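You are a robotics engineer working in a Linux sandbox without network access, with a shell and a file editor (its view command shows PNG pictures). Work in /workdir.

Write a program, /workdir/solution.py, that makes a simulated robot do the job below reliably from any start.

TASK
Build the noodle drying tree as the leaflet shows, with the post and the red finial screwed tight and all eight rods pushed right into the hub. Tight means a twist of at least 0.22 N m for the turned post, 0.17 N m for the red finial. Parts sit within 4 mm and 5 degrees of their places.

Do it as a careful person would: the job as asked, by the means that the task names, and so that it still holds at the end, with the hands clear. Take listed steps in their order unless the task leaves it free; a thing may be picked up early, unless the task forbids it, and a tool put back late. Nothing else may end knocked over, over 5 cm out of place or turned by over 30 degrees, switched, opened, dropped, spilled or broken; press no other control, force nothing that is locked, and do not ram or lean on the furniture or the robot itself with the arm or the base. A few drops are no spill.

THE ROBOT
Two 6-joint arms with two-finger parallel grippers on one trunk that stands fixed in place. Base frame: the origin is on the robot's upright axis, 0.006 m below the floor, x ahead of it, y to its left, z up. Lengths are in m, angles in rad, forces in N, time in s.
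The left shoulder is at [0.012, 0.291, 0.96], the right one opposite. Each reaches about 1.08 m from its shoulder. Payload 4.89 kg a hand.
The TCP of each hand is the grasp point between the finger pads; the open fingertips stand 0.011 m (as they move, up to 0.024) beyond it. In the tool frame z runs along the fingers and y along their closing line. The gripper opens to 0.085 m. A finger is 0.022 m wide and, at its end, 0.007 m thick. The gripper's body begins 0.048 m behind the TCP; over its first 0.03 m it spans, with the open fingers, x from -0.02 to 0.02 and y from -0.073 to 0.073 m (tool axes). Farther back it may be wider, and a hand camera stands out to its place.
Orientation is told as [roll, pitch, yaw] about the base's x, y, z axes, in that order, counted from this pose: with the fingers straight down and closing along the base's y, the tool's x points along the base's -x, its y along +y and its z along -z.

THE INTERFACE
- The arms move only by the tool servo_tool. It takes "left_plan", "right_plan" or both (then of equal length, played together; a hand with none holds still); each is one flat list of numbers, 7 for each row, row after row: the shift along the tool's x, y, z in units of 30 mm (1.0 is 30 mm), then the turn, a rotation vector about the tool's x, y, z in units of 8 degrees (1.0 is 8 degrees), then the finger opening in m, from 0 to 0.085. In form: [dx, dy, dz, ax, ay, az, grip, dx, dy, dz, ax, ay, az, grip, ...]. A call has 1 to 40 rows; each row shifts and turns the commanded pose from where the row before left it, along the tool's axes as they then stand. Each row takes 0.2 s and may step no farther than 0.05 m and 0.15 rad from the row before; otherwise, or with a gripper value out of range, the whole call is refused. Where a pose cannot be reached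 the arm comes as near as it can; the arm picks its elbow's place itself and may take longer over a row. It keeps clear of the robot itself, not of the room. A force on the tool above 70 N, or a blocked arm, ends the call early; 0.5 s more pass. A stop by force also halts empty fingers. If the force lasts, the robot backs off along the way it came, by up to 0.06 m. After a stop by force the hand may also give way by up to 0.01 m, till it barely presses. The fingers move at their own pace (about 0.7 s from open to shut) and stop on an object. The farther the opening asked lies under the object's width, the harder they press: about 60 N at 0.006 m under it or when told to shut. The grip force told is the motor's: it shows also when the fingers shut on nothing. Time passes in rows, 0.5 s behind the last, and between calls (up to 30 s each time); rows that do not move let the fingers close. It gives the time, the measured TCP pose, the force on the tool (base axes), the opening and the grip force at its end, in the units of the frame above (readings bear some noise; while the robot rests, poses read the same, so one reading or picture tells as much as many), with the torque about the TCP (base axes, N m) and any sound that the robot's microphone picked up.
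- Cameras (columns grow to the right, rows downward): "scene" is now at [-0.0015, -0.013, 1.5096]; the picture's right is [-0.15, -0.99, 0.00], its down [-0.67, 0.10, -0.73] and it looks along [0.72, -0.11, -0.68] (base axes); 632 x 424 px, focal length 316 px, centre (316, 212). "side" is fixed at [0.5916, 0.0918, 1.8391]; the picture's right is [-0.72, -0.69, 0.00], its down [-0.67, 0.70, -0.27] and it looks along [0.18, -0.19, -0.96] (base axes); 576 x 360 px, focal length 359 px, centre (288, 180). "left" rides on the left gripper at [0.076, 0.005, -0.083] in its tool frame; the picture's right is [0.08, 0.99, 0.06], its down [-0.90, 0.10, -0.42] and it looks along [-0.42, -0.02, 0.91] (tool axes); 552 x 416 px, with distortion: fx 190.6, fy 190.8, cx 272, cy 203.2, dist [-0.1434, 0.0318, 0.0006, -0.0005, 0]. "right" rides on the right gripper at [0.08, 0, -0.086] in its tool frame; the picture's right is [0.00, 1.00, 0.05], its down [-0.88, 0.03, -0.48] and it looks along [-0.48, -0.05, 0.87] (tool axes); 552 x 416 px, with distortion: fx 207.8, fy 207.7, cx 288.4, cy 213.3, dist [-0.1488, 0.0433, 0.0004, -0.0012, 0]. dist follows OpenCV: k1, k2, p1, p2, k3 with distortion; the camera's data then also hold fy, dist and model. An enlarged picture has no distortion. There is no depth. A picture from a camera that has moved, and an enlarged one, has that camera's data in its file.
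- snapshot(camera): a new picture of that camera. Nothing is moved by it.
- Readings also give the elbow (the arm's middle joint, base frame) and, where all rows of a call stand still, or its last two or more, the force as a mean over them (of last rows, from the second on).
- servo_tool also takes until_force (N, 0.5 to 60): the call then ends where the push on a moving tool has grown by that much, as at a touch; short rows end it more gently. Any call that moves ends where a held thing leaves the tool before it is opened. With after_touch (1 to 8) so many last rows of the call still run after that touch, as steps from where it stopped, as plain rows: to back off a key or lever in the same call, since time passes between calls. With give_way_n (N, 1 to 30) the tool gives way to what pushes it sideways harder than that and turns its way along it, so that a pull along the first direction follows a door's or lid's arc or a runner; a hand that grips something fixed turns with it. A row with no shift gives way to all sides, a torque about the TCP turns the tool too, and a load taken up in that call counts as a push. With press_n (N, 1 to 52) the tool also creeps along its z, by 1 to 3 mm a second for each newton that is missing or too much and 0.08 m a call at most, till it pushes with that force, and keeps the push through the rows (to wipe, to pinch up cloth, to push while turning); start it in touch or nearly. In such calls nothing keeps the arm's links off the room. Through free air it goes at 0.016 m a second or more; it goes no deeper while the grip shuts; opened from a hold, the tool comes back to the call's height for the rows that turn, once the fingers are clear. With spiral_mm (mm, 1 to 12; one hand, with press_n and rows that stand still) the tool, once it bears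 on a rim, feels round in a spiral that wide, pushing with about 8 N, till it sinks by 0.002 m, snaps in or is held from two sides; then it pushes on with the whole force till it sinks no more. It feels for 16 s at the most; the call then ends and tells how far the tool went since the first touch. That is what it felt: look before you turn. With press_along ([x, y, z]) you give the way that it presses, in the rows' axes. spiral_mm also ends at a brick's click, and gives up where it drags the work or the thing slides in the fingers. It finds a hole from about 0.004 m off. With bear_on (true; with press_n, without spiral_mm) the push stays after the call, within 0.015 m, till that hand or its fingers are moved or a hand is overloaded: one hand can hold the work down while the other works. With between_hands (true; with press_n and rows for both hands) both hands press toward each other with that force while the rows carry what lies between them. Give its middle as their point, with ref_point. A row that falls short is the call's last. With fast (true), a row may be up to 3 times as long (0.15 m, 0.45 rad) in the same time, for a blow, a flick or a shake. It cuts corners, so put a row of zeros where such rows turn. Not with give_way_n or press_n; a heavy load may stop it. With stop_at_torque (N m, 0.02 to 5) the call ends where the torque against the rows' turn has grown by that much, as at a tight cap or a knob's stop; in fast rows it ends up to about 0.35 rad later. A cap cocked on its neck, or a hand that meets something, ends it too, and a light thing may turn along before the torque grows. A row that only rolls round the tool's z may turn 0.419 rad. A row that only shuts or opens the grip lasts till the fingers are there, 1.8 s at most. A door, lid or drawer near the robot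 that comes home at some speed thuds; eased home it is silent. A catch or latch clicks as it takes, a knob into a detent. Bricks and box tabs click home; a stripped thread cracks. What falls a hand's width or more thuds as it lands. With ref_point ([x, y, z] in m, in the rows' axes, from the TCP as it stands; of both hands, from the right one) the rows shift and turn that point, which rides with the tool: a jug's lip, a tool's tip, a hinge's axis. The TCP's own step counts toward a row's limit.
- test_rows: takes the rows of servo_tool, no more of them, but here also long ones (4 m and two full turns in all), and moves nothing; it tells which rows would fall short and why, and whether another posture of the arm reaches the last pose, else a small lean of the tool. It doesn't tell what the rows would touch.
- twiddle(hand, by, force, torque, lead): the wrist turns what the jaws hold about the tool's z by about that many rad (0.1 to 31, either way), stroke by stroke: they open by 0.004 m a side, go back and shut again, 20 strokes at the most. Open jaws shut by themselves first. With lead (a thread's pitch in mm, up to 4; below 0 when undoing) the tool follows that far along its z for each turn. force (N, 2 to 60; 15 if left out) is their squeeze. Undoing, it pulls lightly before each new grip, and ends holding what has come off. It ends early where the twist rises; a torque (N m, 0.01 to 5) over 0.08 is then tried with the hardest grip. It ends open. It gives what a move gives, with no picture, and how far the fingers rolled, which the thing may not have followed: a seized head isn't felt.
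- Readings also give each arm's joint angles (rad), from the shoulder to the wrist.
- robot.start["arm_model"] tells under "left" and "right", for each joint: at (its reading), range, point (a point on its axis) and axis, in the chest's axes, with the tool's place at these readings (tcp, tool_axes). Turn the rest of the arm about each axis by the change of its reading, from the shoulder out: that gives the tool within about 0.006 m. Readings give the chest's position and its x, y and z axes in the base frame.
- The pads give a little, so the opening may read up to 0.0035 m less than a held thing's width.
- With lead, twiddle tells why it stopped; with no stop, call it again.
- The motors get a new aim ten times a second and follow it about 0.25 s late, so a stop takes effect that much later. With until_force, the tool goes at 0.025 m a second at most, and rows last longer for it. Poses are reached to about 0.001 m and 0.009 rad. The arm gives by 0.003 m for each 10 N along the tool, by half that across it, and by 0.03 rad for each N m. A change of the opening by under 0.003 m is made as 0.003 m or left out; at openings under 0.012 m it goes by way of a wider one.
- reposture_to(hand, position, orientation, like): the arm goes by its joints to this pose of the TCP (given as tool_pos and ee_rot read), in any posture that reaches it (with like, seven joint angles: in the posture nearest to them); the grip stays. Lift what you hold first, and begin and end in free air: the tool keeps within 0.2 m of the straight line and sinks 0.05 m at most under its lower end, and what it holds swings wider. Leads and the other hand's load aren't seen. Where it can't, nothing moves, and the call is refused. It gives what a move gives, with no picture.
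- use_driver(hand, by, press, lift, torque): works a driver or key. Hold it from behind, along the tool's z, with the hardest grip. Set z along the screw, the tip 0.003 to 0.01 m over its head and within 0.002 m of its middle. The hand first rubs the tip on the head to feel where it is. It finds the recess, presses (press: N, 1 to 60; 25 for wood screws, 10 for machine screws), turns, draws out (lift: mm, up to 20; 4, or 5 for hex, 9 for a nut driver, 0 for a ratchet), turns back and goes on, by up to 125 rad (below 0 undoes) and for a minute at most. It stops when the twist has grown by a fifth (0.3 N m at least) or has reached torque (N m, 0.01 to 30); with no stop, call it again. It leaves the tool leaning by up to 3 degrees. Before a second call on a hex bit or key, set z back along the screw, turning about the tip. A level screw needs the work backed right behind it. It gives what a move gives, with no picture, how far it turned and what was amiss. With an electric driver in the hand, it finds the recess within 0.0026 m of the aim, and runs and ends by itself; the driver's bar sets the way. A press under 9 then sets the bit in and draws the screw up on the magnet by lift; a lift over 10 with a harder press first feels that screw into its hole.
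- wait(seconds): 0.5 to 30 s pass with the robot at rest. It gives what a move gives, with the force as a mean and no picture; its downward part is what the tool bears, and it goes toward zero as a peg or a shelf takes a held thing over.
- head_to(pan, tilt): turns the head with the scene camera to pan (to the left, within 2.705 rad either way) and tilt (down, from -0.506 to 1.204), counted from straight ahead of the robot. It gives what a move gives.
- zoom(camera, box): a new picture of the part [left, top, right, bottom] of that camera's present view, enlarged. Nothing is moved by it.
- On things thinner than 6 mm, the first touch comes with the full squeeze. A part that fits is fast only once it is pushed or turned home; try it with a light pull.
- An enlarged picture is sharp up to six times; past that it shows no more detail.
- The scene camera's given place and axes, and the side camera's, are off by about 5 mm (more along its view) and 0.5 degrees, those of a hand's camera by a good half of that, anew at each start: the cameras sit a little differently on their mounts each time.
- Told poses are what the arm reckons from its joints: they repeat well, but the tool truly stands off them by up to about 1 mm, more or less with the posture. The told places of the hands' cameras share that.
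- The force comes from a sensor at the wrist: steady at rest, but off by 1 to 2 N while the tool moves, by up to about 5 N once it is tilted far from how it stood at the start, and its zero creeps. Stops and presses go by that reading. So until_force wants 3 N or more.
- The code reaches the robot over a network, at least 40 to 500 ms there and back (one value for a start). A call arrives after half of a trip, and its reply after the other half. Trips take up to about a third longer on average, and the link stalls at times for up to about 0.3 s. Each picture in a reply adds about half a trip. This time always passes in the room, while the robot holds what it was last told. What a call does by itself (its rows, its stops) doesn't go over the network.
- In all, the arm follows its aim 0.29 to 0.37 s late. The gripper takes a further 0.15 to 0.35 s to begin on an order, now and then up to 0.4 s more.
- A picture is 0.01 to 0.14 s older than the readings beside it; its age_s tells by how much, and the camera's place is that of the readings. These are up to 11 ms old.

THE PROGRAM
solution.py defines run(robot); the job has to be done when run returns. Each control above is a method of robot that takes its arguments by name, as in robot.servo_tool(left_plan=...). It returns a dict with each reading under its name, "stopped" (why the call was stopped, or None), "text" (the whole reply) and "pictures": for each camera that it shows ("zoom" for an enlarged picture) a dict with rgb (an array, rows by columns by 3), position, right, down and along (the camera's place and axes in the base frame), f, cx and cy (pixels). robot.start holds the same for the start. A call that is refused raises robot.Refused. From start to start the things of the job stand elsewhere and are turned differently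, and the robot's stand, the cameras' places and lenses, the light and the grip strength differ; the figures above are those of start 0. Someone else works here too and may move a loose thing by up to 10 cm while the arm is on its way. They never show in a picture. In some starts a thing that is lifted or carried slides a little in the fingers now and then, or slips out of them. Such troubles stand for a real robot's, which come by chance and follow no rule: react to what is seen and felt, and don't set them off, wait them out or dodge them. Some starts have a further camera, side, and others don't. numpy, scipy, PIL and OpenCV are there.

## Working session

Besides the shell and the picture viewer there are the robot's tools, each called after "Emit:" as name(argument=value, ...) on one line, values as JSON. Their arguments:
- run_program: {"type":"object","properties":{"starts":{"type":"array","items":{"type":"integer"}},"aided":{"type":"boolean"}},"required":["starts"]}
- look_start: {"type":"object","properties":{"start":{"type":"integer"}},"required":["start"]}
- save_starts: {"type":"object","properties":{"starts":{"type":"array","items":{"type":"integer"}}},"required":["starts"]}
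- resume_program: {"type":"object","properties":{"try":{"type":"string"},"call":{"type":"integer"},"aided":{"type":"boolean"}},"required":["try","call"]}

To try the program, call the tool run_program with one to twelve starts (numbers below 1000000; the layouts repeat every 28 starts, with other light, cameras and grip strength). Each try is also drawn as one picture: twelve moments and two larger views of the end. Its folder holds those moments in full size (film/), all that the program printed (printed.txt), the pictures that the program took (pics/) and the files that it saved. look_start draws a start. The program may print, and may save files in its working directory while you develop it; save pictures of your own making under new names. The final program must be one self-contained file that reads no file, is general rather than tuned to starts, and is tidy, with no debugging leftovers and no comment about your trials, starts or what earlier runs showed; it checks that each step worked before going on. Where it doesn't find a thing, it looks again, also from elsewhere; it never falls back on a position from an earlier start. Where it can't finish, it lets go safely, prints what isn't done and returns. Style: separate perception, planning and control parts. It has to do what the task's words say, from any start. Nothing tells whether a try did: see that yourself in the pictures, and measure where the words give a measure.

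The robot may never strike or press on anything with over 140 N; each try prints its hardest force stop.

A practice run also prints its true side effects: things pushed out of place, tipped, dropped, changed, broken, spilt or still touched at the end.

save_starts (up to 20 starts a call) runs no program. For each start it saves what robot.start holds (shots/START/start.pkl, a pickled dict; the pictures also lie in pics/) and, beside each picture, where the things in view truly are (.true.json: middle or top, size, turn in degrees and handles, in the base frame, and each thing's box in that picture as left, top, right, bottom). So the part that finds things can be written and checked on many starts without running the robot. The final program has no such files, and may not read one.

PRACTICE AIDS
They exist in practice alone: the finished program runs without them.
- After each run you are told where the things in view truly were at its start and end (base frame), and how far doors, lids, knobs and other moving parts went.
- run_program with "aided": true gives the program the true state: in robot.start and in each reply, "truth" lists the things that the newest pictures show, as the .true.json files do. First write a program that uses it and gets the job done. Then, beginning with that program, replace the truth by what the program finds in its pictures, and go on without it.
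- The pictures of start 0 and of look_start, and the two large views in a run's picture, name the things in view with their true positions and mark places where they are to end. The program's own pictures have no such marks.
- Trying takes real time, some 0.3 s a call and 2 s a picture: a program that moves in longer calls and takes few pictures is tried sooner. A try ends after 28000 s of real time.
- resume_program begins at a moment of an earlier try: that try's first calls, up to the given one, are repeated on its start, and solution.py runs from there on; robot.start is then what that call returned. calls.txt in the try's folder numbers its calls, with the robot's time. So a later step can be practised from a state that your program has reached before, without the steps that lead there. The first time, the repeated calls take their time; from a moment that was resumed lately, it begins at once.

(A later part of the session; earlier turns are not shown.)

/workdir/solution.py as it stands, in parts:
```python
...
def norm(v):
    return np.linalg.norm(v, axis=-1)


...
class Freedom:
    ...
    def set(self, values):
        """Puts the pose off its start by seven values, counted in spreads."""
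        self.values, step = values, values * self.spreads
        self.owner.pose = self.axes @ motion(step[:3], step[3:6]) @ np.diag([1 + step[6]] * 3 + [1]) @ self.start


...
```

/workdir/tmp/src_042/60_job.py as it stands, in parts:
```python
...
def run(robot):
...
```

View /workdir/runs/042_start151/film.png

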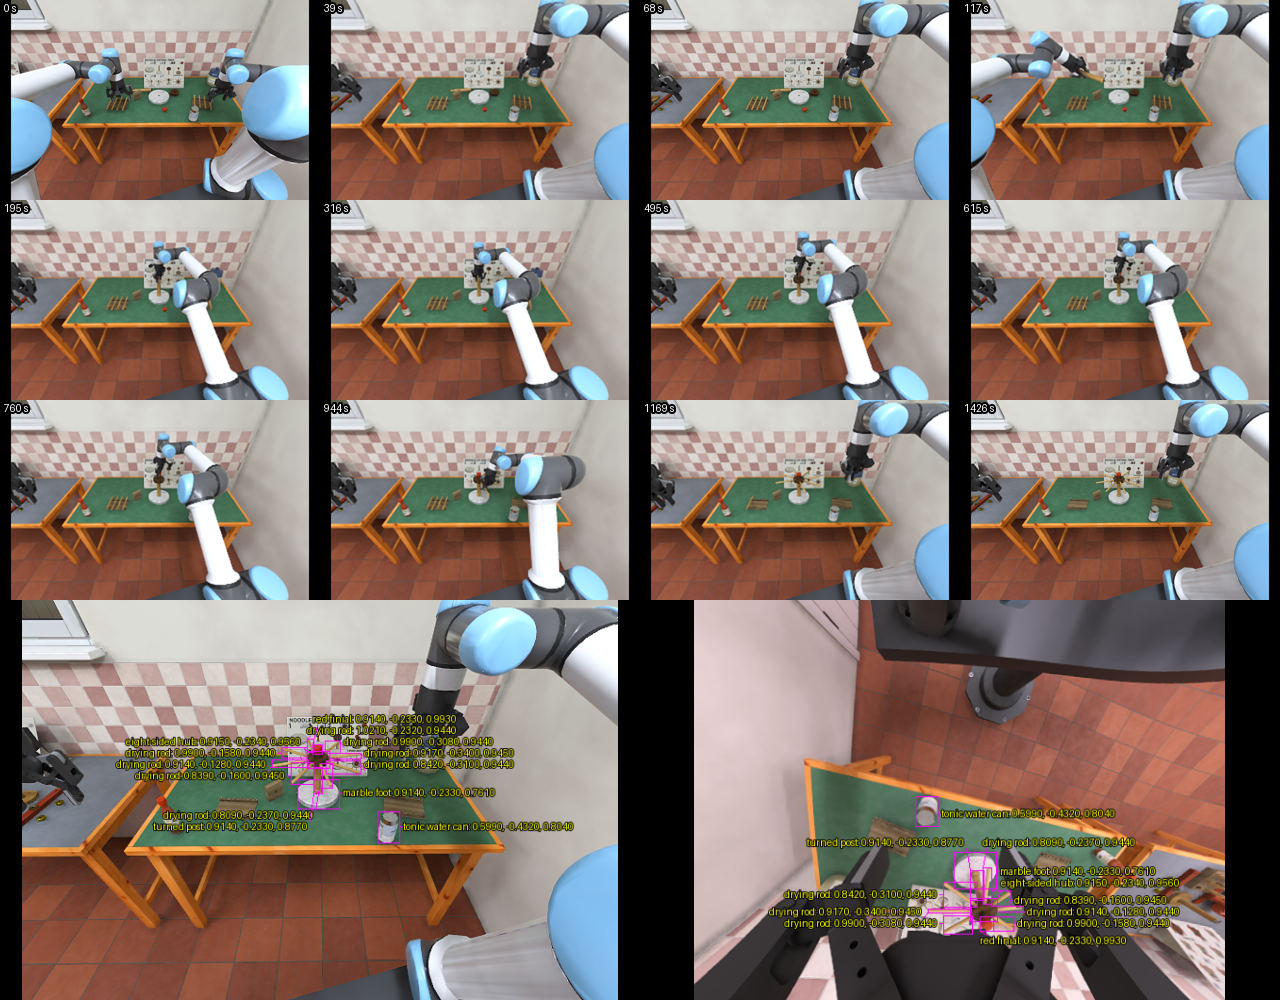

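Emit:
run_program(starts=[12,152])

```text
start 12: the simulator could not run this start; take another

start 152: the simulator could not run this start; take another
```

```bash
cd /workdir && for d in runs/042_start*; do echo "$d: $(awk '$4=="snapshot"{printf "%s ", $1}' $d/calls.txt)"; done
```

```text
runs/042_start146: 4 5 8 12 15 18 21 25 28 31 33 35 36 42 48 54 61 64 66 68 73 76 166 186 283 302 321 340 361 380 399 418 440 444 460 464 
runs/042_start147: 5 6 9 13 16 19 22 26 29 32 34 36 37 39 41 43 48 51 154 174 280 303 324 346 366 386 415 434 455 459 475 479 
runs/042_start148: 3 4 7 11 14 17 20 24 27 30 32 34 35 37 39 41 46 49 198 218 406 425 444 463 483 502 521 556 577 581 617 621 
runs/042_start149: 3 4 7 11 14 17 20 24 27 30 32 34 35 37 39 41 46 49 142 162 263 283 303 322 341 361 380 399 421 425 450 454 
runs/042_start150: 3 4 7 11 14 17 20 24 27 30 32 34 35 37 39 41 46 49 140 160 265 285 304 323 343 362 381 400 423 427 443 447 
runs/042_start151: 5 6 9 13 16 19 22 26 29 32 34 36 37 39 41 43 48 51 160 180 351 370 389 409 438 459 492 512 533 537 600 604 620 624 
runs/042_start153: 4 5 8 12 15 18 21 25 28 31 33 35 36 38 40 42 58 60 63 160 192 299 318 337 356 378 397 416 449 470 474 
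runs/042_start154: 4 5 8 12 15 18 21 25 28 31 33 35 36 38 40 42 47 50 148 168 268 288 308 328 347 367 387 408 431 435 461 465 481 485 
runs/042_start155: 5 6 9 13 16 19 22 26 29 32 34 36 37 39 41 43 49 52 146 167 260 279 298 319 339 360 379 412 433 437 471 475 491 495 
runs/042_start156: 4 5 8 12 15 18 21 25 28 31 33 35 36 38 40 42 47 50 127 148 251 270 289 309 329 349 374 393 415 419 471 475 
runs/042_start157: 4 5 8 12 15 18 21 25 28 31 33 35 36 38 40 42 47 50 135 155 257 277 296 315 334 353 373 393 414 418 
runs/042_start158: 3 4 7 11 14 17 20 24 27 30 32 34 35 37 39 41 46 49 147 168 280 299 318 338 358 377 397 417 439 443 
```

Emit:
run_program(starts=[159,160,161,162,163,164,165,166,167,168,169,170])

```text
start 159: the program ran to its end; ended at 964 s after 440 calls; force stops 0; side effects: none; picture: runs/044_start159/film.png
truly, at the start (base frame, m): marble foot middle [0.818, 0.103, 0.752], turned -4.0 degrees; eight-sided hub middle [0.96, -0.063, 0.759], turned -33.0 degrees; drying rod middle [0.802, 0.47, 0.761], turned 71.0 degrees; drying rod middle [0.787, 0.425, 0.761], turned 71.0 degrees; drying rod middle [0.771, 0.381, 0.761], turned 71.0 degrees; drying rod middle [0.756, 0.336, 0.761], turned 71.0 degrees; drying rod middle [0.797, -0.189, 0.761], turned 115.0 degrees; drying rod middle [0.817, -0.232, 0.761], turned 115.0 degrees; drying rod middle [0.836, -0.275, 0.761], turned 115.0 degrees; drying rod middle [0.856, -0.318, 0.761], turned 115.0 degrees; turned post middle [0.978, 0.17, 0.756], turned -111.0 degrees; red finial middle [0.795, -0.117, 0.752], turned 119.0 degrees; rod rest middle [0.779, 0.404, 0.749], turned -109.0 degrees
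truly, at the end (base frame, m): marble foot middle [0.818, 0.103, 0.752], turned -4.0 degrees; eight-sided hub middle [0.818, 0.103, 0.957], turned -12.0 degrees; drying rod middle [0.911, 0.165, 0.945], turned -56.0 degrees; drying rod middle [0.84, 0.213, 0.945], turned 169.0 degrees; drying rod middle [0.755, 0.196, 0.945], turned -145.0 degrees; drying rod middle [0.724, 0.042, 0.945], turned -57.0 degrees; drying rod middle [0.708, 0.126, 0.945], turned -101.0 degrees; drying rod middle [0.797, -0.007, 0.945], turned -10.0 degrees; drying rod middle [0.879, 0.01, 0.945], turned 33.0 degrees; drying rod middle [0.927, 0.081, 0.946], turned 78.0 degrees; turned post middle [0.818, 0.103, 0.874], turned -136.0 degrees; red finial middle [0.818, 0.103, 0.997], turned -3.0 degrees
The noodle drying tree is built.

start 160: the program ran to its end; ended at 1108 s after 474 calls; force stops 0; side effects: none; picture: runs/044_start160/film.png
truly, at the start (base frame, m): marble foot middle [0.804, 0.24, 0.754], turned 98.0 degrees; eight-sided hub middle [1.003, 0.077, 0.761], turned 95.0 degrees; drying rod middle [0.882, 0.673, 0.763], turned 70.0 degrees; drying rod middle [0.868, 0.633, 0.763], turned 70.0 degrees; drying rod middle [0.853, 0.592, 0.763], turned 70.0 degrees; drying rod middle [0.839, 0.551, 0.763], turned -110.0 degrees; drying rod middle [0.861, -0.046, 0.763], turned 102.0 degrees; drying rod middle [0.881, -0.105, 0.763], turned 101.0 degrees; drying rod middle [0.879, -0.131, 0.763], turned 102.0 degrees; drying rod middle [0.888, -0.173, 0.763], turned 102.0 degrees; turned post middle [1.041, 0.432, 0.757], turned 22.0 degrees; red finial middle [0.88, 0.04, 0.754], turned 27.0 degrees; tonic water can middle [0.688, 0.514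, 0.797], turned 28.0 degrees; rod rest middle [0.874, -0.109, 0.752], turned -78.0 degrees
truly, at the end (base frame, m): marble foot middle [0.804, 0.24, 0.754], turned 98.0 degrees; eight-sided hub middle [0.805, 0.24, 0.943], turned 110.0 degrees; drying rod middle [0.708, 0.206, 0.933], turned -70.0 degrees; drying rod middle [0.901, 0.275, 0.932], turned -70.0 degrees; drying rod middle [0.849, 0.332, 0.932], turned -26.0 degrees; drying rod middle [0.769, 0.336, 0.932], turned -159.0 degrees; drying rod middle [0.762, 0.147, 0.932], turned -24.0 degrees; drying rod middle [0.839, 0.143, 0.933], turned 18.0 degrees; drying rod middle [0.897, 0.197, 0.932], turned 64.0 degrees; drying rod middle [0.712, 0.284, 0.932], turned -115.0 degrees; turned post middle [0.804, 0.24, 0.867], turned 59.0 degrees; red finial middle [0.804, 0.24, 0.98], turned 93.0 degrees
The noodle drying tree is built.

start 161: the program ran to its end; ended at 985 s after 446 calls; force stops 0; side effects: none; picture: runs/044_start161/film.png
truly, at the start (base frame, m): marble foot middle [0.707, 0.233, 0.753], turned 31.0 degrees; eight-sided hub middle [0.917, 0.211, 0.759], turned -30.0 degrees; drying rod middle [0.749, 0.711, 0.761], turned 126.0 degrees; drying rod middle [0.775, 0.676, 0.761], turned 126.0 degrees; drying rod middle [0.79, 0.637, 0.761], turned 126.0 degrees; drying rod middle [0.825, 0.609, 0.761], turned 126.0 degrees; drying rod middle [0.834, -0.034, 0.761], turned 126.0 degrees; drying rod middle [0.858, -0.068, 0.761], turned 126.0 degrees; drying rod middle [0.882, -0.102, 0.761], turned 126.0 degrees; drying rod middle [0.907, -0.136, 0.761], turned 126.0 degrees; turned post middle [0.867, 0.423, 0.756], turned 148.0 degrees; red finial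 middle [0.771, 0.055, 0.753], turned -79.0 degrees; caster sugar pack middle [0.527, 0.691, 0.823], turned 98.0 degrees; post block middle [0.797, 0.472, 0.75], turned -129.0 degrees; rod rest middle [0.87, -0.084, 0.75], turned -54.0 degrees
truly, at the end (base frame, m): marble foot middle [0.707, 0.234, 0.753], turned 30.0 degrees; eight-sided hub middle [0.706, 0.234, 0.935], turned 84.0 degrees; drying rod middle [0.783, 0.296, 0.925], turned 129.0 degrees; drying rod middle [0.717, 0.332, 0.924], turned 174.0 degrees; drying rod middle [0.805, 0.223, 0.925], turned 84.0 degrees; drying rod middle [0.768, 0.156, 0.924], turned 39.0 degrees; drying rod middle [0.644, 0.31, 0.924], turned -141.0 degrees; drying rod middle [0.608, 0.245, 0.924], turned -96.0 degrees; drying rod middle [0.629, 0.171, 0.924], turned -50.0 degrees; drying rod middle [0.695, 0.135, 0.924], turned -7.0 degrees; turned post middle [0.707, 0.234, 0.861], turned 46.0 degrees; red finial middle [0.707, 0.234, 0.97], turned 116.0 degrees
The noodle drying tree is built.

start 162: the program ran to its end; ended at 1000 s after 457 calls; force stops 0; side effects: none; picture: runs/044_start162/film.png
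truly, at the start (base frame, m): marble foot middle [0.674, 0.025, 0.749], turned -40.0 degrees; eight-sided hub middle [0.864, -0.177, 0.756], turned -95.0 degrees; drying rod middle [0.899, 0.407, 0.758], turned 89.0 degrees; drying rod middle [0.898, 0.366, 0.758], turned 89.0 degrees; drying rod middle [0.898, 0.322, 0.758], turned 89.0 degrees; drying rod middle [0.897, 0.279, 0.758], turned 89.0 degrees; drying rod middle [0.679, -0.293, 0.758], turned 90.0 degrees; drying rod middle [0.679, -0.336, 0.758], turned 90.0 degrees; drying rod middle [0.68, -0.378, 0.758], turned 90.0 degrees; drying rod middle [0.68, -0.421, 0.758], turned 90.0 degrees; turned post middle [0.958, 0.06, 0.752], turned 122.0 degrees; red finial middle [0.687, -0.147, 0.749], turned -28.0 degrees; rod rest middle [0.68, -0.356, 0.747], turned -90.0 degrees; post block middle [0.895, 0.136, 0.773], turned -93.0 degrees; rod rest middle [0.898, 0.344, 0.747], turned -91.0 degrees
truly, at the end (base frame, m): marble foot middle [0.674, 0.025, 0.749], turned -40.0 degrees; eight-sided hub middle [0.674, 0.025, 0.935], turned -124.0 degrees; drying rod middle [0.73, 0.109, 0.924], turned 147.0 degrees; drying rod middle [0.772, 0.045, 0.924], turned 101.0 degrees; drying rod middle [0.618, -0.058, 0.924], turned -33.0 degrees; drying rod middle [0.575, 0.006, 0.924], turned -78.0 degrees; drying rod middle [0.694, -0.073, 0.924], turned 12.0 degrees; drying rod middle [0.758, -0.03, 0.924], turned 57.0 degrees; drying rod middle [0.59, 0.081, 0.924], turned -123.0 degrees; drying rod middle [0.654, 0.124, 0.924], turned -168.0 degrees; turned post middle [0.674, 0.025, 0.86], turned -24.0 degrees; red finial middle [0.674, 0.025, 0.97], turned -109.0 degrees
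The noodle drying tree is built.

start 163: the program ran to its end; ended at 1124 s after 523 calls; force stops 0; side effects: none; picture: runs/044_start163/film.png
truly, at the start (base frame, m): marble foot middle [0.756, 0.25, 0.746], turned -151.0 degrees; eight-sided hub middle [0.845, 0.019, 0.753], turned -11.0 degrees; drying rod middle [0.759, 0.577, 0.755], turned 129.0 degrees; drying rod middle [0.787, 0.542, 0.755], turned 129.0 degrees; drying rod middle [0.816, 0.507, 0.755], turned 129.0 degrees; drying rod middle [0.845, 0.471, 0.755], turned 129.0 degrees; drying rod middle [0.841, -0.128, 0.755], turned 96.0 degrees; drying rod middle [0.845, -0.173, 0.755], turned 96.0 degrees; drying rod middle [0.85, -0.218, 0.755], turned 96.0 degrees; drying rod middle [0.855, -0.264, 0.755], turned 96.0 degrees; turned post middle [0.976, 0.247, 0.75], turned -56.0 degrees; red finial middle [0.76, -0.031, 0.746], turned 36.0 degrees; rod rest middle [0.801, 0.525, 0.743], turned -51.0 degrees; rod rest middle [0.848, -0.195, 0.743], turned -84.0 degrees
truly, at the end (base frame, m): marble foot middle [0.756, 0.25, 0.746], turned -151.0 degrees; eight-sided hub middle [0.756, 0.25, 0.945], turned -64.0 degrees; drying rod middle [0.803, 0.152, 0.933], turned 27.0 degrees; drying rod middle [0.721, 0.147, 0.933], turned -18.0 degrees; drying rod middle [0.659, 0.202, 0.933], turned -64.0 degrees; drying rod middle [0.709, 0.347, 0.933], turned -154.0 degrees; drying rod middle [0.792, 0.352, 0.933], turned -20.0 degrees; drying rod middle [0.853, 0.296, 0.933], turned -64.0 degrees; drying rod middle [0.858, 0.214, 0.933], turned 70.0 degrees; drying rod middle [0.654, 0.285, 0.933], turned -108.0 degrees; turned post middle [0.756, 0.25, 0.864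], turned 91.0 degrees; red finial middle [0.756, 0.25, 0.983], turned 119.0 degrees
The noodle drying tree is built.

start 164: the program ran to its end; ended at 1306 s after 584 calls; force stops 0; side effects: none; picture: runs/044_start164/film.png
truly, at the start (base frame, m): marble foot middle [0.864, 0.127, 0.757], turned -74.0 degrees; eight-sided hub middle [0.926, -0.027, 0.764], turned -55.0 degrees; drying rod middle [0.634, 0.524, 0.766], turned 136.0 degrees; drying rod middle [0.666, 0.493, 0.766], turned 136.0 degrees; drying rod middle [0.699, 0.462, 0.766], turned 136.0 degrees; drying rod middle [0.731, 0.43, 0.766], turned 136.0 degrees; drying rod middle [0.762, -0.186, 0.766], turned 113.0 degrees; drying rod middle [0.779, -0.228, 0.766], turned 113.0 degrees; drying rod middle [0.797, -0.269, 0.766], turned 113.0 degrees; drying rod middle [0.814, -0.311, 0.766], turned 113.0 degrees; turned post middle [0.911, 0.333, 0.761], turned -64.0 degrees; red finial middle [0.662, -0.095, 0.757], turned 107.0 degrees; tonic water can middle [0.7, 0.246, 0.799], turned 67.0 degrees; rod rest middle [0.682, 0.478, 0.754], turned -44.0 degrees; post block middle [0.843, 0.32, 0.754], turned -62.0 degrees; rod rest middle [0.788, -0.248, 0.754], turned -67.0 degrees
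truly, at the end (base frame, m): marble foot middle [0.865, 0.127, 0.757], turned -74.0 degrees; eight-sided hub middle [0.865, 0.128, 0.954], turned -98.0 degrees; drying rod middle [0.95, 0.192, 0.942], turned 128.0 degrees; drying rod middle [0.971, 0.113, 0.942], turned 83.0 degrees; drying rod middle [0.799, 0.212, 0.942], turned -142.0 degrees; drying rod middle [0.758, 0.142, 0.942], turned 82.0 degrees; drying rod middle [0.879, 0.234, 0.942], turned 174.0 degrees; drying rod middle [0.78, 0.062, 0.942], turned -52.0 degrees; drying rod middle [0.849, 0.022, 0.943], turned -9.0 degrees; drying rod middle [0.93, 0.043, 0.942], turned 37.0 degrees; turned post middle [0.865, 0.127, 0.874], turned 130.0 degrees; red finial middle [0.865, 0.127, 0.992], turned 44.0 degrees
The noodle drying tree is built.

start 165: the program ran to its end; ended at 1055 s after 492 calls; force stops 0; side effects: none; picture: runs/044_start165/film.png
truly, at the start (base frame, m): marble foot middle [0.725, 0.207, 0.749], turned 82.0 degrees; eight-sided hub middle [0.887, 0.065, 0.757], turned 158.0 degrees; drying rod middle [0.812, 0.528, 0.759], turned 69.0 degrees; drying rod middle [0.795, 0.485, 0.759], turned 69.0 degrees; drying rod middle [0.779, 0.443, 0.759], turned 69.0 degrees; drying rod middle [0.763, 0.4, 0.759], turned 69.0 degrees; drying rod middle [0.933, -0.124, 0.759], turned 71.0 degrees; drying rod middle [0.918, -0.167, 0.759], turned 71.0 degrees; drying rod middle [0.904, -0.21, 0.759], turned 71.0 degrees; drying rod middle [0.889, -0.254, 0.759], turned 71.0 degrees; turned post middle [1.023, 0.265, 0.753], turned -86.0 degrees; red finial middle [0.749, 0.015, 0.749], turned 99.0 degrees; rod rest middle [0.788, 0.465, 0.747], turned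 -111.0 degrees
truly, at the end (base frame, m): marble foot middle [0.725, 0.207, 0.749], turned 82.0 degrees; eight-sided hub middle [0.726, 0.207, 0.949], turned -16.0 degrees; drying rod middle [0.83, 0.178, 0.937], turned 75.0 degrees; drying rod middle [0.82, 0.261, 0.937], turned 120.0 degrees; drying rod middle [0.754, 0.312, 0.937], turned -16.0 degrees; drying rod middle [0.673, 0.302, 0.937], turned -151.0 degrees; drying rod middle [0.632, 0.154, 0.938], turned -60.0 degrees; drying rod middle [0.697, 0.103, 0.938], turned -15.0 degrees; drying rod middle [0.779, 0.114, 0.938], turned 30.0 degrees; drying rod middle [0.622, 0.237, 0.938], turned -106.0 degrees; turned post middle [0.725, 0.207, 0.868], turned 87.0 degrees; red finial middle [0.725, 0.207, 0.988], turned -95.0 degrees
The noodle drying tree is built.

start 166: the program ran to its end; ended at 1071 s after 491 calls; force stops 0; side effects: none; picture: runs/044_start166/film.png
truly, at the start (base frame, m): marble foot middle [0.714, 0.22, 0.762], turned -105.0 degrees; eight-sided hub middle [0.943, 0.148, 0.769], turned -53.0 degrees; drying rod middle [0.804, 0.674, 0.771], turned 61.0 degrees; drying rod middle [0.783, 0.636, 0.771], turned 61.0 degrees; drying rod middle [0.763, 0.598, 0.771], turned 61.0 degrees; drying rod middle [0.742, 0.56, 0.771], turned -119.0 degrees; drying rod middle [0.854, -0.035, 0.771], turned 89.0 degrees; drying rod middle [0.853, -0.078, 0.771], turned 89.0 degrees; drying rod middle [0.852, -0.121, 0.771], turned 89.0 degrees; drying rod middle [0.851, -0.164, 0.771], turned 89.0 degrees; turned post middle [0.766, 0.36, 0.766], turned -53.0 degrees; red finial middle [0.779, 0.086, 0.762], turned -165.0 degrees; tonic water can middle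 [0.539, 0.371, 0.805], turned -54.0 degrees; rod rest middle [0.853, -0.099, 0.759], turned -91.0 degrees; post block middle [0.825, 0.415, 0.759], turned -67.0 degrees; rod rest middle [0.773, 0.618, 0.759], turned -119.0 degrees
truly, at the end (base frame, m): marble foot middle [0.713, 0.22, 0.762], turned -105.0 degrees; eight-sided hub middle [0.713, 0.219, 0.95], turned -70.0 degrees; drying rod middle [0.809, 0.254, 0.939], turned -70.0 degrees; drying rod middle [0.806, 0.177, 0.939], turned -115.0 degrees; drying rod middle [0.748, 0.124, 0.939], turned -160.0 degrees; drying rod middle [0.671, 0.127, 0.939], turned -24.0 degrees; drying rod middle [0.756, 0.312, 0.938], turned -25.0 degrees; drying rod middle [0.678, 0.315, 0.939], turned -158.0 degrees; drying rod middle [0.621, 0.263, 0.939], turned -115.0 degrees; drying rod middle [0.618, 0.183, 0.939], turned -69.0 degrees; turned post middle [0.713, 0.22, 0.874], turned 76.0 degrees; red finial middle [0.713, 0.22, 0.986], turned -25.0 degrees; tonic water can middle [0.539, 0.371, 0.805], turned -54.0 degrees
The noodle drying tree is built.

start 167: the program ran to its end; ended at 1015 s after 448 calls; force stops 0; side effects: none; picture: runs/044_start167/film.png
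truly, at the start (base frame, m): marble foot middle [0.873, 0.366, 0.753], turned -74.0 degrees; eight-sided hub middle [0.915, 0.161, 0.759], turned 4.0 degrees; drying rod middle [0.722, 0.596, 0.761], turned 94.0 degrees; drying rod middle [0.725, 0.553, 0.761], turned 94.0 degrees; drying rod middle [0.728, 0.511, 0.761], turned 94.0 degrees; drying rod middle [0.731, 0.471, 0.761], turned 94.0 degrees; drying rod middle [0.775, 0.14, 0.761], turned 92.0 degrees; drying rod middle [0.777, 0.097, 0.761], turned 92.0 degrees; drying rod middle [0.779, 0.055, 0.761], turned 92.0 degrees; drying rod middle [0.78, 0.013, 0.761], turned 92.0 degrees; turned post middle [0.958, 0.546, 0.756], turned 62.0 degrees; red finial middle [0.683, 0.22, 0.753], turned -144.0 degrees; rod rest middle [0.778, 0.077, 0.75], turned -88.0 degrees; rod rest middle [0.727, 0.533, 0.75], turned -86.0 degrees; long life milk carton middle [0.873, -0.121, 0.823], turned 120.0 degrees; post block middle [0.879, 0.56, 0.777], turned 100.0 degrees
truly, at the end (base frame, m): marble foot middle [0.873, 0.366, 0.753], turned -74.0 degrees; eight-sided hub middle [0.873, 0.366, 0.938], turned 0.0 degrees; drying rod middle [0.973, 0.364, 0.928], turned 90.0 degrees; drying rod middle [0.943, 0.295, 0.927], turned 44.0 degrees; drying rod middle [0.872, 0.266, 0.927], turned -1.0 degrees; drying rod middle [0.802, 0.437, 0.927], turned -135.0 degrees; drying rod middle [0.801, 0.295, 0.927], turned -45.0 degrees; drying rod middle [0.772, 0.366, 0.927], turned -90.0 degrees; drying rod middle [0.944, 0.437, 0.927], turned 136.0 degrees; drying rod middle [0.872, 0.467, 0.927], turned -179.0 degrees; turned post middle [0.873, 0.366, 0.863], turned 68.0 degrees; red finial middle [0.873, 0.366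, 0.974], turned 95.0 degrees
The noodle drying tree is built.

start 168: the program ran to its end; ended at 1029 s after 492 calls; force stops 0; side effects: none; picture: runs/044_start168/film.png
truly, at the start (base frame, m): marble foot middle [0.792, -0.066, 0.76], turned 105.0 degrees; eight-sided hub middle [0.978, -0.266, 0.767], turned -57.0 degrees; drying rod middle [0.921, 0.318, 0.769], turned 101.0 degrees; drying rod middle [0.929, 0.277, 0.769], turned 101.0 degrees; drying rod middle [0.937, 0.235, 0.769], turned 101.0 degrees; drying rod middle [0.944, 0.194, 0.769], turned 101.0 degrees; drying rod middle [0.779, -0.415, 0.769], turned 103.0 degrees; drying rod middle [0.788, -0.455, 0.769], turned 103.0 degrees; drying rod middle [0.795, -0.477, 0.769], turned 103.0 degrees; drying rod middle [0.807, -0.535, 0.769], turned 103.0 degrees; turned post middle [1.068, 0.09, 0.764], turned -145.0 degrees; red finial middle [0.792, -0.237, 0.76], turned -178.0 degrees; rod rest middle [0.793, -0.474, 0.758], turned -77.0 degrees
truly, at the end (base frame, m): marble foot middle [0.793, -0.062, 0.76], turned 99.0 degrees; eight-sided hub middle [0.793, -0.062, 0.94], turned -44.0 degrees; drying rod middle [0.791, 0.036, 0.93], turned -179.0 degrees; drying rod middle [0.86, 0.009, 0.93], turned 137.0 degrees; drying rod middle [0.696, -0.062, 0.93], turned -90.0 degrees; drying rod middle [0.726, -0.132, 0.93], turned -43.0 degrees; drying rod middle [0.723, 0.006, 0.93], turned -133.0 degrees; drying rod middle [0.795, -0.159, 0.93], turned 1.0 degrees; drying rod middle [0.864, -0.128, 0.93], turned 47.0 degrees; drying rod middle [0.89, -0.06, 0.93], turned 90.0 degrees; turned post middle [0.793, -0.062, 0.867], turned -18.0 degrees;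 red finial middle [0.793, -0.062, 0.975], turned 132.0 degrees
The noodle drying tree is built.

start 169: the program ran to its end; ended at 1072 s after 474 calls; force stops 0; side effects: none; picture: runs/044_start169/film.png
truly, at the start (base frame, m): marble foot middle [0.706, 0.196, 0.755], turned 71.0 degrees; eight-sided hub middle [0.916, -0.033, 0.762], turned 154.0 degrees; drying rod middle [0.867, 0.487, 0.764], turned 121.0 degrees; drying rod middle [0.889, 0.45, 0.764], turned 121.0 degrees; drying rod middle [0.91, 0.415, 0.764], turned 121.0 degrees; drying rod middle [0.932, 0.379, 0.764], turned -59.0 degrees; drying rod middle [0.758, -0.226, 0.764], turned 78.0 degrees; drying rod middle [0.75, -0.268, 0.764], turned 78.0 degrees; drying rod middle [0.741, -0.308, 0.764], turned 78.0 degrees; drying rod middle [0.732, -0.35, 0.764], turned 78.0 degrees; turned post middle [0.961, 0.195, 0.758], turned 125.0 degrees; red finial middle [0.817, 0.015, 0.755], turned 125.0 degrees; rod rest middle [0.745, -0.288, 0.753], turned -102.0 degrees; rod rest middle [0.899, 0.433, 0.753], turned -59.0 degrees; potato masher middle [0.95, -0.22, 0.875], turned -161.0 degrees; post block middle [0.899, 0.255, 0.752], turned 94.0 degrees
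truly, at the end (base frame, m): marble foot middle [0.706, 0.197, 0.755], turned 70.0 degrees; eight-sided hub middle [0.706, 0.197, 0.943], turned -175.0 degrees; drying rod middle [0.628, 0.262, 0.932], turned -129.0 degrees; drying rod middle [0.641, 0.118, 0.931], turned -39.0 degrees; drying rod middle [0.697, 0.298, 0.932], turned -175.0 degrees; drying rod middle [0.771, 0.275, 0.932], turned -39.0 degrees; drying rod middle [0.807, 0.205, 0.932], turned 95.0 degrees; drying rod middle [0.784, 0.131, 0.932], turned 50.0 degrees; drying rod middle [0.715, 0.095, 0.932], turned 5.0 degrees; drying rod middle [0.605, 0.188, 0.932], turned -86.0 degrees; turned post middle [0.706, 0.197, 0.867], turned -4.0 degrees; red finial middle [0.706, 0.197, 0.979], turned 152.0 degrees
The noodle drying tree is built.

start 170: the program ran to its end; ended at 1022 s after 476 calls; force stops 0; side effects: none; picture: runs/044_start170/film.png
truly, at the start (base frame, m): marble foot middle [0.757, 0.001, 0.755], turned 163.0 degrees; eight-sided hub middle [0.988, -0.148, 0.761], turned -156.0 degrees; drying rod middle [0.93, 0.425, 0.763], turned 49.0 degrees; drying rod middle [0.903, 0.394, 0.763], turned 49.0 degrees; drying rod middle [0.876, 0.363, 0.763], turned 49.0 degrees; drying rod middle [0.849, 0.332, 0.763], turned 49.0 degrees; drying rod middle [0.848, -0.34, 0.763], turned 126.0 degrees; drying rod middle [0.872, -0.373, 0.763], turned 126.0 degrees; drying rod middle [0.895, -0.405, 0.763], turned 126.0 degrees; drying rod middle [0.92, -0.44, 0.763], turned 126.0 degrees; turned post middle [1.02, 0.069, 0.758], turned 64.0 degrees; red finial middle [0.784, -0.178, 0.755], turned 27.0 degrees; chilli sauce bottle middle [0.632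, -0.384, 0.826], turned 68.0 degrees; rod rest middle [0.89, 0.379, 0.753], turned -131.0 degrees; rod rest middle [0.884, -0.389, 0.753], turned -54.0 degrees; post block middle [0.994, 0.155, 0.752], turned -122.0 degrees
truly, at the end (base frame, m): marble foot middle [0.757, 0.001, 0.755], turned 163.0 degrees; eight-sided hub middle [0.757, 0.001, 0.934], turned -168.0 degrees; drying rod middle [0.703, -0.08, 0.923], turned -33.0 degrees; drying rod middle [0.662, -0.018, 0.923], turned 101.0 degrees; drying rod middle [0.809, 0.082, 0.923], turned -33.0 degrees; drying rod middle [0.737, 0.096, 0.923], turned 12.0 degrees; drying rod middle [0.676, 0.054, 0.923], turned 56.0 degrees; drying rod middle [0.777, -0.094, 0.924], turned -168.0 degrees; drying rod middle [0.838, -0.052, 0.924], turned -123.0 degrees; drying rod middle [0.852, 0.021, 0.924], turned 102.0 degrees; turned post middle [0.757, 0.001, 0.861], turned -97.0 degrees; red finial middle [0.757, 0.001, 0.969], turned -52.0 degrees; chilli sauce bottle middle [0.632, -0.384, 0.826], turned 68.0 degrees
The noodle drying tree is built.
```

```bash
cd /workdir
cat > tmp/chk2.py <<'E'
import numpy as np
D={159:([.818,.103,.957],-12,[(.911,.165,-56),(.84,.213,169),(.755,.196,-145),(.724,.042,-57),(.708,.126,-101),(.797,-.007,-10),(.879,.01,33),(.927,.081,78)],.752,.874,.997),
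160:([.805,.24,.943],110,[(.708,.206,-70),(.901,.275,-70),(.849,.332,-26),(.769,.336,-159),(.762,.147,-24),(.839,.143,18),(.897,.197,64),(.712,.284,-115)],.754,.867,.98),
161:([.706,.234,.935],84,[(.783,.296,129),(.717,.332,174),(.805,.223,84),(.768,.156,39),(.644,.31,-141),(.608,.245,-96),(.629,.171,-50),(.695,.135,-7)],.753,.861,.97),
162:([.674,.025,.935],-124,[(.73,.109,147),(.772,.045,101),(.618,-.058,-33),(.575,.006,-78),(.694,-.073,12),(.758,-.03,57),(.59,.081,-123),(.654,.124,-168)],.749,.86,.97),
163:([.756,.25,.945],-64,[(.803,.152,27),(.721,.147,-18),(.659,.202,-64),(.709,.347,-154),(.792,.352,-20),(.853,.296,-64),(.858,.214,70),(.654,.285,-108)],.746,.864,.983),
164:([.865,.128,.954],-98,[(.95,.192,128),(.971,.113,83),(.799,.212,-142),(.758,.142,82),(.879,.234,174),(.78,.062,-52),(.849,.022,-9),(.93,.043,37)],.757,.874,.992),
165:([.726,.207,.949],-16,[(.83,.178,75),(.82,.261,120),(.754,.312,-16),(.673,.302,-151),(.632,.154,-60),(.697,.103,-15),(.779,.114,30),(.622,.237,-106)],.749,.868,.988),
166:([.713,.219,.95],-70,[(.809,.254,-70),(.806,.177,-115),(.748,.124,-160),(.671,.127,-24),(.756,.312,-25),(.678,.315,-158),(.621,.263,-115),(.618,.183,-69)],.762,.874,.986),
167:([.873,.366,.938],0,[(.973,.364,90),(.943,.295,44),(.872,.266,-1),(.802,.437,-135),(.801,.295,-45),(.772,.366,-90),(.944,.437,136),(.872,.467,-179)],.753,.863,.974),
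168:([.793,-.062,.94],-44,[(.791,.036,-179),(.86,.009,137),(.696,-.062,-90),(.726,-.132,-43),(.723,.006,-133),(.795,-.159,1),(.864,-.128,47),(.89,-.06,90)],.76,.867,.975),
169:([.706,.197,.943],-175,[(.628,.262,-129),(.641,.118,-39),(.697,.298,-175),(.771,.275,-39),(.807,.205,95),(.784,.131,50),(.715,.095,5),(.605,.188,-86)],.755,.867,.979),
170:([.757,.001,.934],-168,[(.703,-.08,-33),(.662,-.018,101),(.809,.082,-33),(.737,.096,12),(.676,.054,56),(.777,-.094,-168),(.838,-.052,-123),(.852,.021,102)],.755,.861,.969)}
for n,(h,yaw,R,fz,pz,nz) in D.items():
    s=(h[2]-fz)/.1918; R=np.array(R); d=R[:,:2]-h[:2]; k=np.round((np.degrees(np.arctan2(d[:,1],d[:,0]))-yaw)/45); a=np.radians(yaw+45*k)
    e=np.linalg.norm(d-.1035*s*np.c_[np.cos(a),np.sin(a)],axis=1)*1000
    print(n,'holes',len(set(k%8)),'rod err %.1f mm'%np.hypot(e.max(),2.4*s),'angle',np.abs((R[:,2]-yaw+22.5)%45-22.5).max(),'post gap %.1f'%((pz-fz-.114*s)*1e3),'finial gap %.1f'%((nz-h[2]-.037*s)*1e3))
E
python3 tmp/chk2.py
for d in runs/044_start*; do echo "$d: $(awk '$4=="snapshot" && $1>44{printf "%s ", $1}' $d/calls.txt)"; done
python3 - <<'E'
import glob
from PIL import Image, ImageDraw
ds=sorted(glob.glob('/workdir/runs/042_start*')+glob.glob('/workdir/runs/044_start*'))
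M=Image.new('RGB',(6*270,4*182))
for k,d in enumerate(ds):
    f=sorted(glob.glob(d+'/pics/*.png'))[-1]
    im=Image.open(f).convert('RGB').resize((270,182)); ImageDraw.Draw(im).text((3,3),d[-3:],fill=(255,255,0)); M.paste(im,(k%6*270,k//6*182))
M.save('/workdir/tmp/ends.png')
E
cmp solution.py runs/044_start170/solution.py && echo "solution.py is the version that ran"
```

```text
159 holes 8 rod err 3.8 mm angle 2.0 post gap 0.2 finial gap 0.5
160 holes 8 rod err 2.8 mm angle 2.0 post gap 0.7 finial gap 0.5
161 holes 8 rod err 2.8 mm angle 1.0 post gap -0.2 finial gap -0.1
162 holes 8 rod err 2.7 mm angle 1.0 post gap 0.4 finial gap -0.9
163 holes 8 rod err 2.9 mm angle 1.0 post gap -0.3 finial gap -0.4
164 holes 8 rod err 3.3 mm angle 2.0 post gap -0.1 finial gap -0.0
165 holes 8 rod err 3.3 mm angle 1.0 post gap 0.1 finial gap 0.4
166 holes 8 rod err 2.7 mm angle 2.0 post gap 0.3 finial gap -0.3
167 holes 8 rod err 3.1 mm angle 1.0 post gap 0.0 finial gap 0.3
168 holes 8 rod err 2.9 mm angle 1.0 post gap 0.0 finial gap 0.3
169 holes 8 rod err 2.7 mm angle 1.0 post gap 0.3 finial gap -0.3
170 holes 8 rod err 2.6 mm angle 1.0 post gap -0.4 finial gap 0.5
runs/044_start159: 47 50 144 164 251 271 291 311 330 350 370 391 413 417 433 437 
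runs/044_start160: 58 60 63 163 184 279 299 318 337 357 376 396 416 438 442 467 471 
runs/044_start161: 47 50 139 159 262 282 301 320 340 359 378 397 419 423 439 443 
runs/044_start162: 47 50 146 166 256 275 300 320 341 360 380 399 420 424 450 454 
runs/044_start163: 48 52 169 189 287 306 326 356 376 396 417 438 460 464 516 520 
runs/044_start164: 46 49 54 159 180 342 361 381 401 428 448 481 500 521 525 577 581 
runs/044_start165: 47 50 151 172 281 300 319 339 359 379 398 417 438 442 485 489 
runs/044_start166: 48 51 139 160 272 299 318 338 359 384 411 433 455 459 484 488 
runs/044_start167: 45 50 52 55 148 168 257 276 295 315 334 353 372 391 412 416 441 445 
runs/044_start168: 46 49 137 157 167 171 175 185 305 325 345 364 383 403 423 442 465 469 485 489 
runs/044_start169: 48 51 136 156 250 270 289 309 331 350 374 399 429 433 467 471 
runs/044_start170: 48 51 158 178 277 296 316 338 361 381 400 419 440 444 469 473 
solution.py is the version that ran
```

View /workdir/tmp/ends.png

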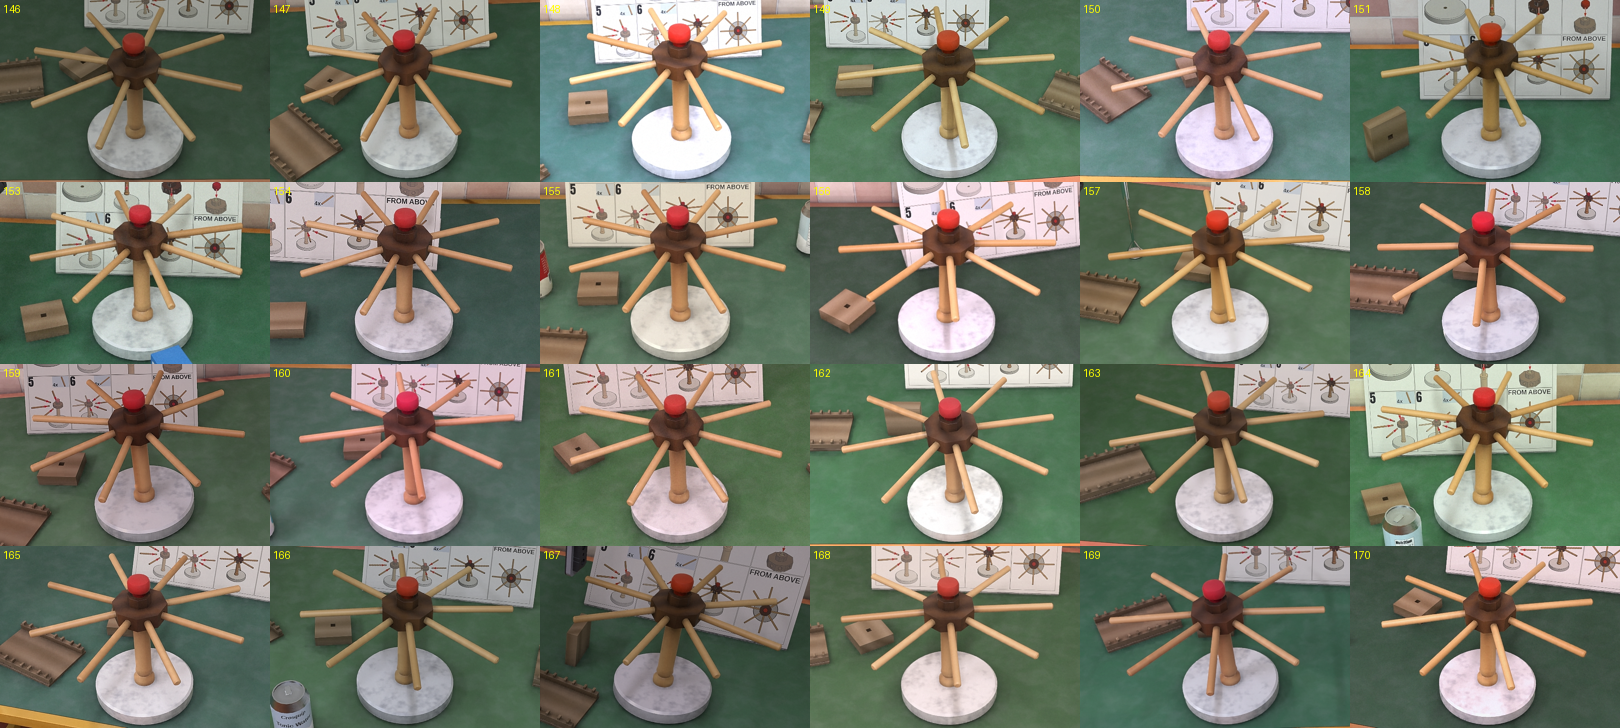

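```bash
cd /workdir && python3 - <<'E'
import glob
from PIL import Image, ImageDraw
def pics(run,a,b):
    calls=[int(l.split()[0]) for l in open(f'runs/{run}/calls.txt') if l.split()[-1] in('zoom','snapshot')]
    fs=[f for f in sorted(glob.glob(f'runs/{run}/pics/*.png')) if '/000_' not in f]
    print(run,len(calls),len(fs))
    return [(run[-3:]+' '+str(c),f) for c,f in zip(calls,fs) if a<=c<=b]
P=pics('044_start168',157,190)+pics('044_start164',49,60)
M=Image.new('RGB',(6*270,-(-len(P)//6)*200))
for k,(t,f) in enumerate(P):
    im=Image.open(f).convert('RGB').resize((270,200)); ImageDraw.Draw(im).text((3,3),t,fill=(255,255,0)); M.paste(im,(k%6*270,k//6*200))
M.save('tmp/retry.png')
E
sed -n 156,190p runs/044_start168/calls.txt | awk '{printf "%s:%s ", $1,substr($4,1,4)}'; echo; sed -n 49,60p runs/044_start164/calls.txt | awk '{printf "%s:%s(%s) ", $1,substr($4,1,4),$2}'
```

```text
044_start168 134 134
044_start164 133 133
156:serv 157:snap 158:serv 159:serv 160:serv 161:serv 162:zoom 163:serv 164:serv 165:zoom 166:serv 167:snap 168:zoom 169:serv 170:serv 171:snap 172:zoom 173:serv 174:zoom 175:snap 176:zoom 177:serv 178:zoom 179:serv 180:serv 181:zoom 182:serv 183:zoom 184:serv 185:snap 186:serv 187:serv 188:serv 189:serv 190:zoom 
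49:snap(72.9) 50:serv(74.7) 51:serv(76.6) 52:serv(77.9) 53:serv(85.3) 54:snap(85.5) 55:serv(87.4) 56:serv(89.9) 57:serv(92.5) 58:serv(94.4) 59:zoom(94.6) 60:serv(99.9) 
```

View /workdir/tmp/retry.png

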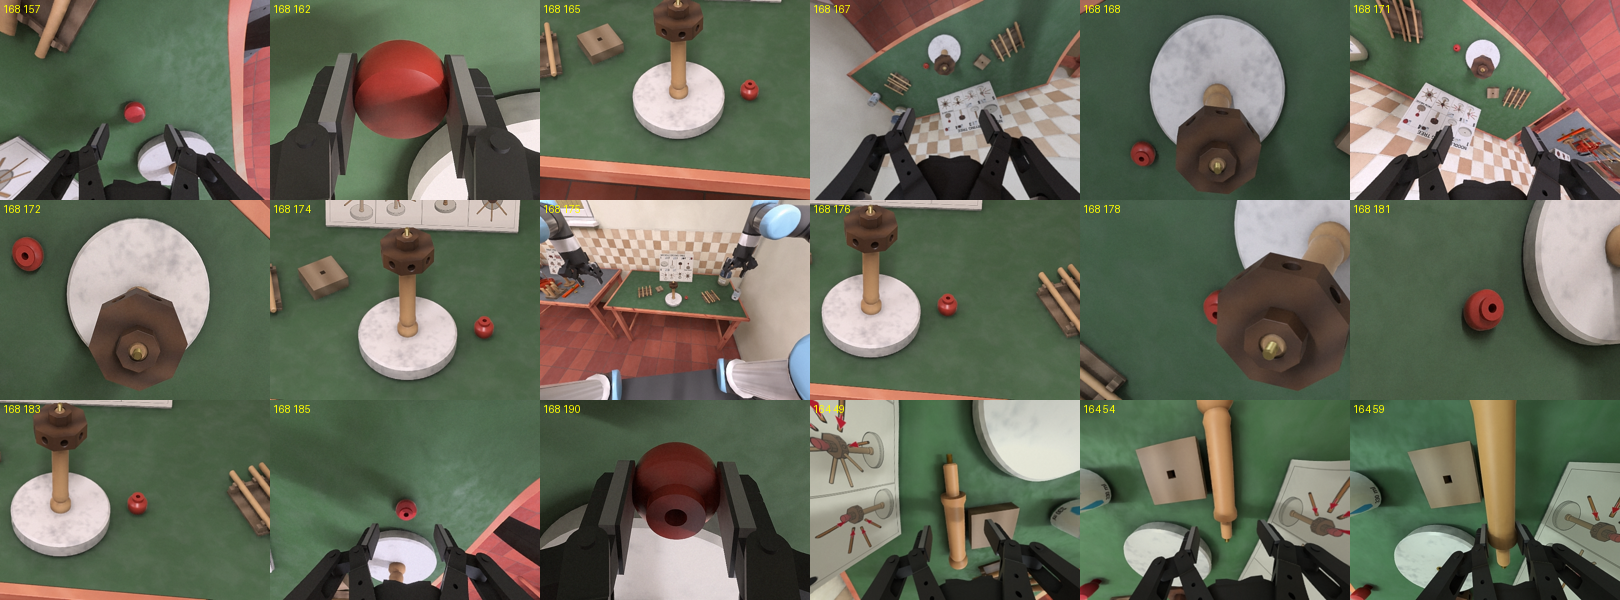

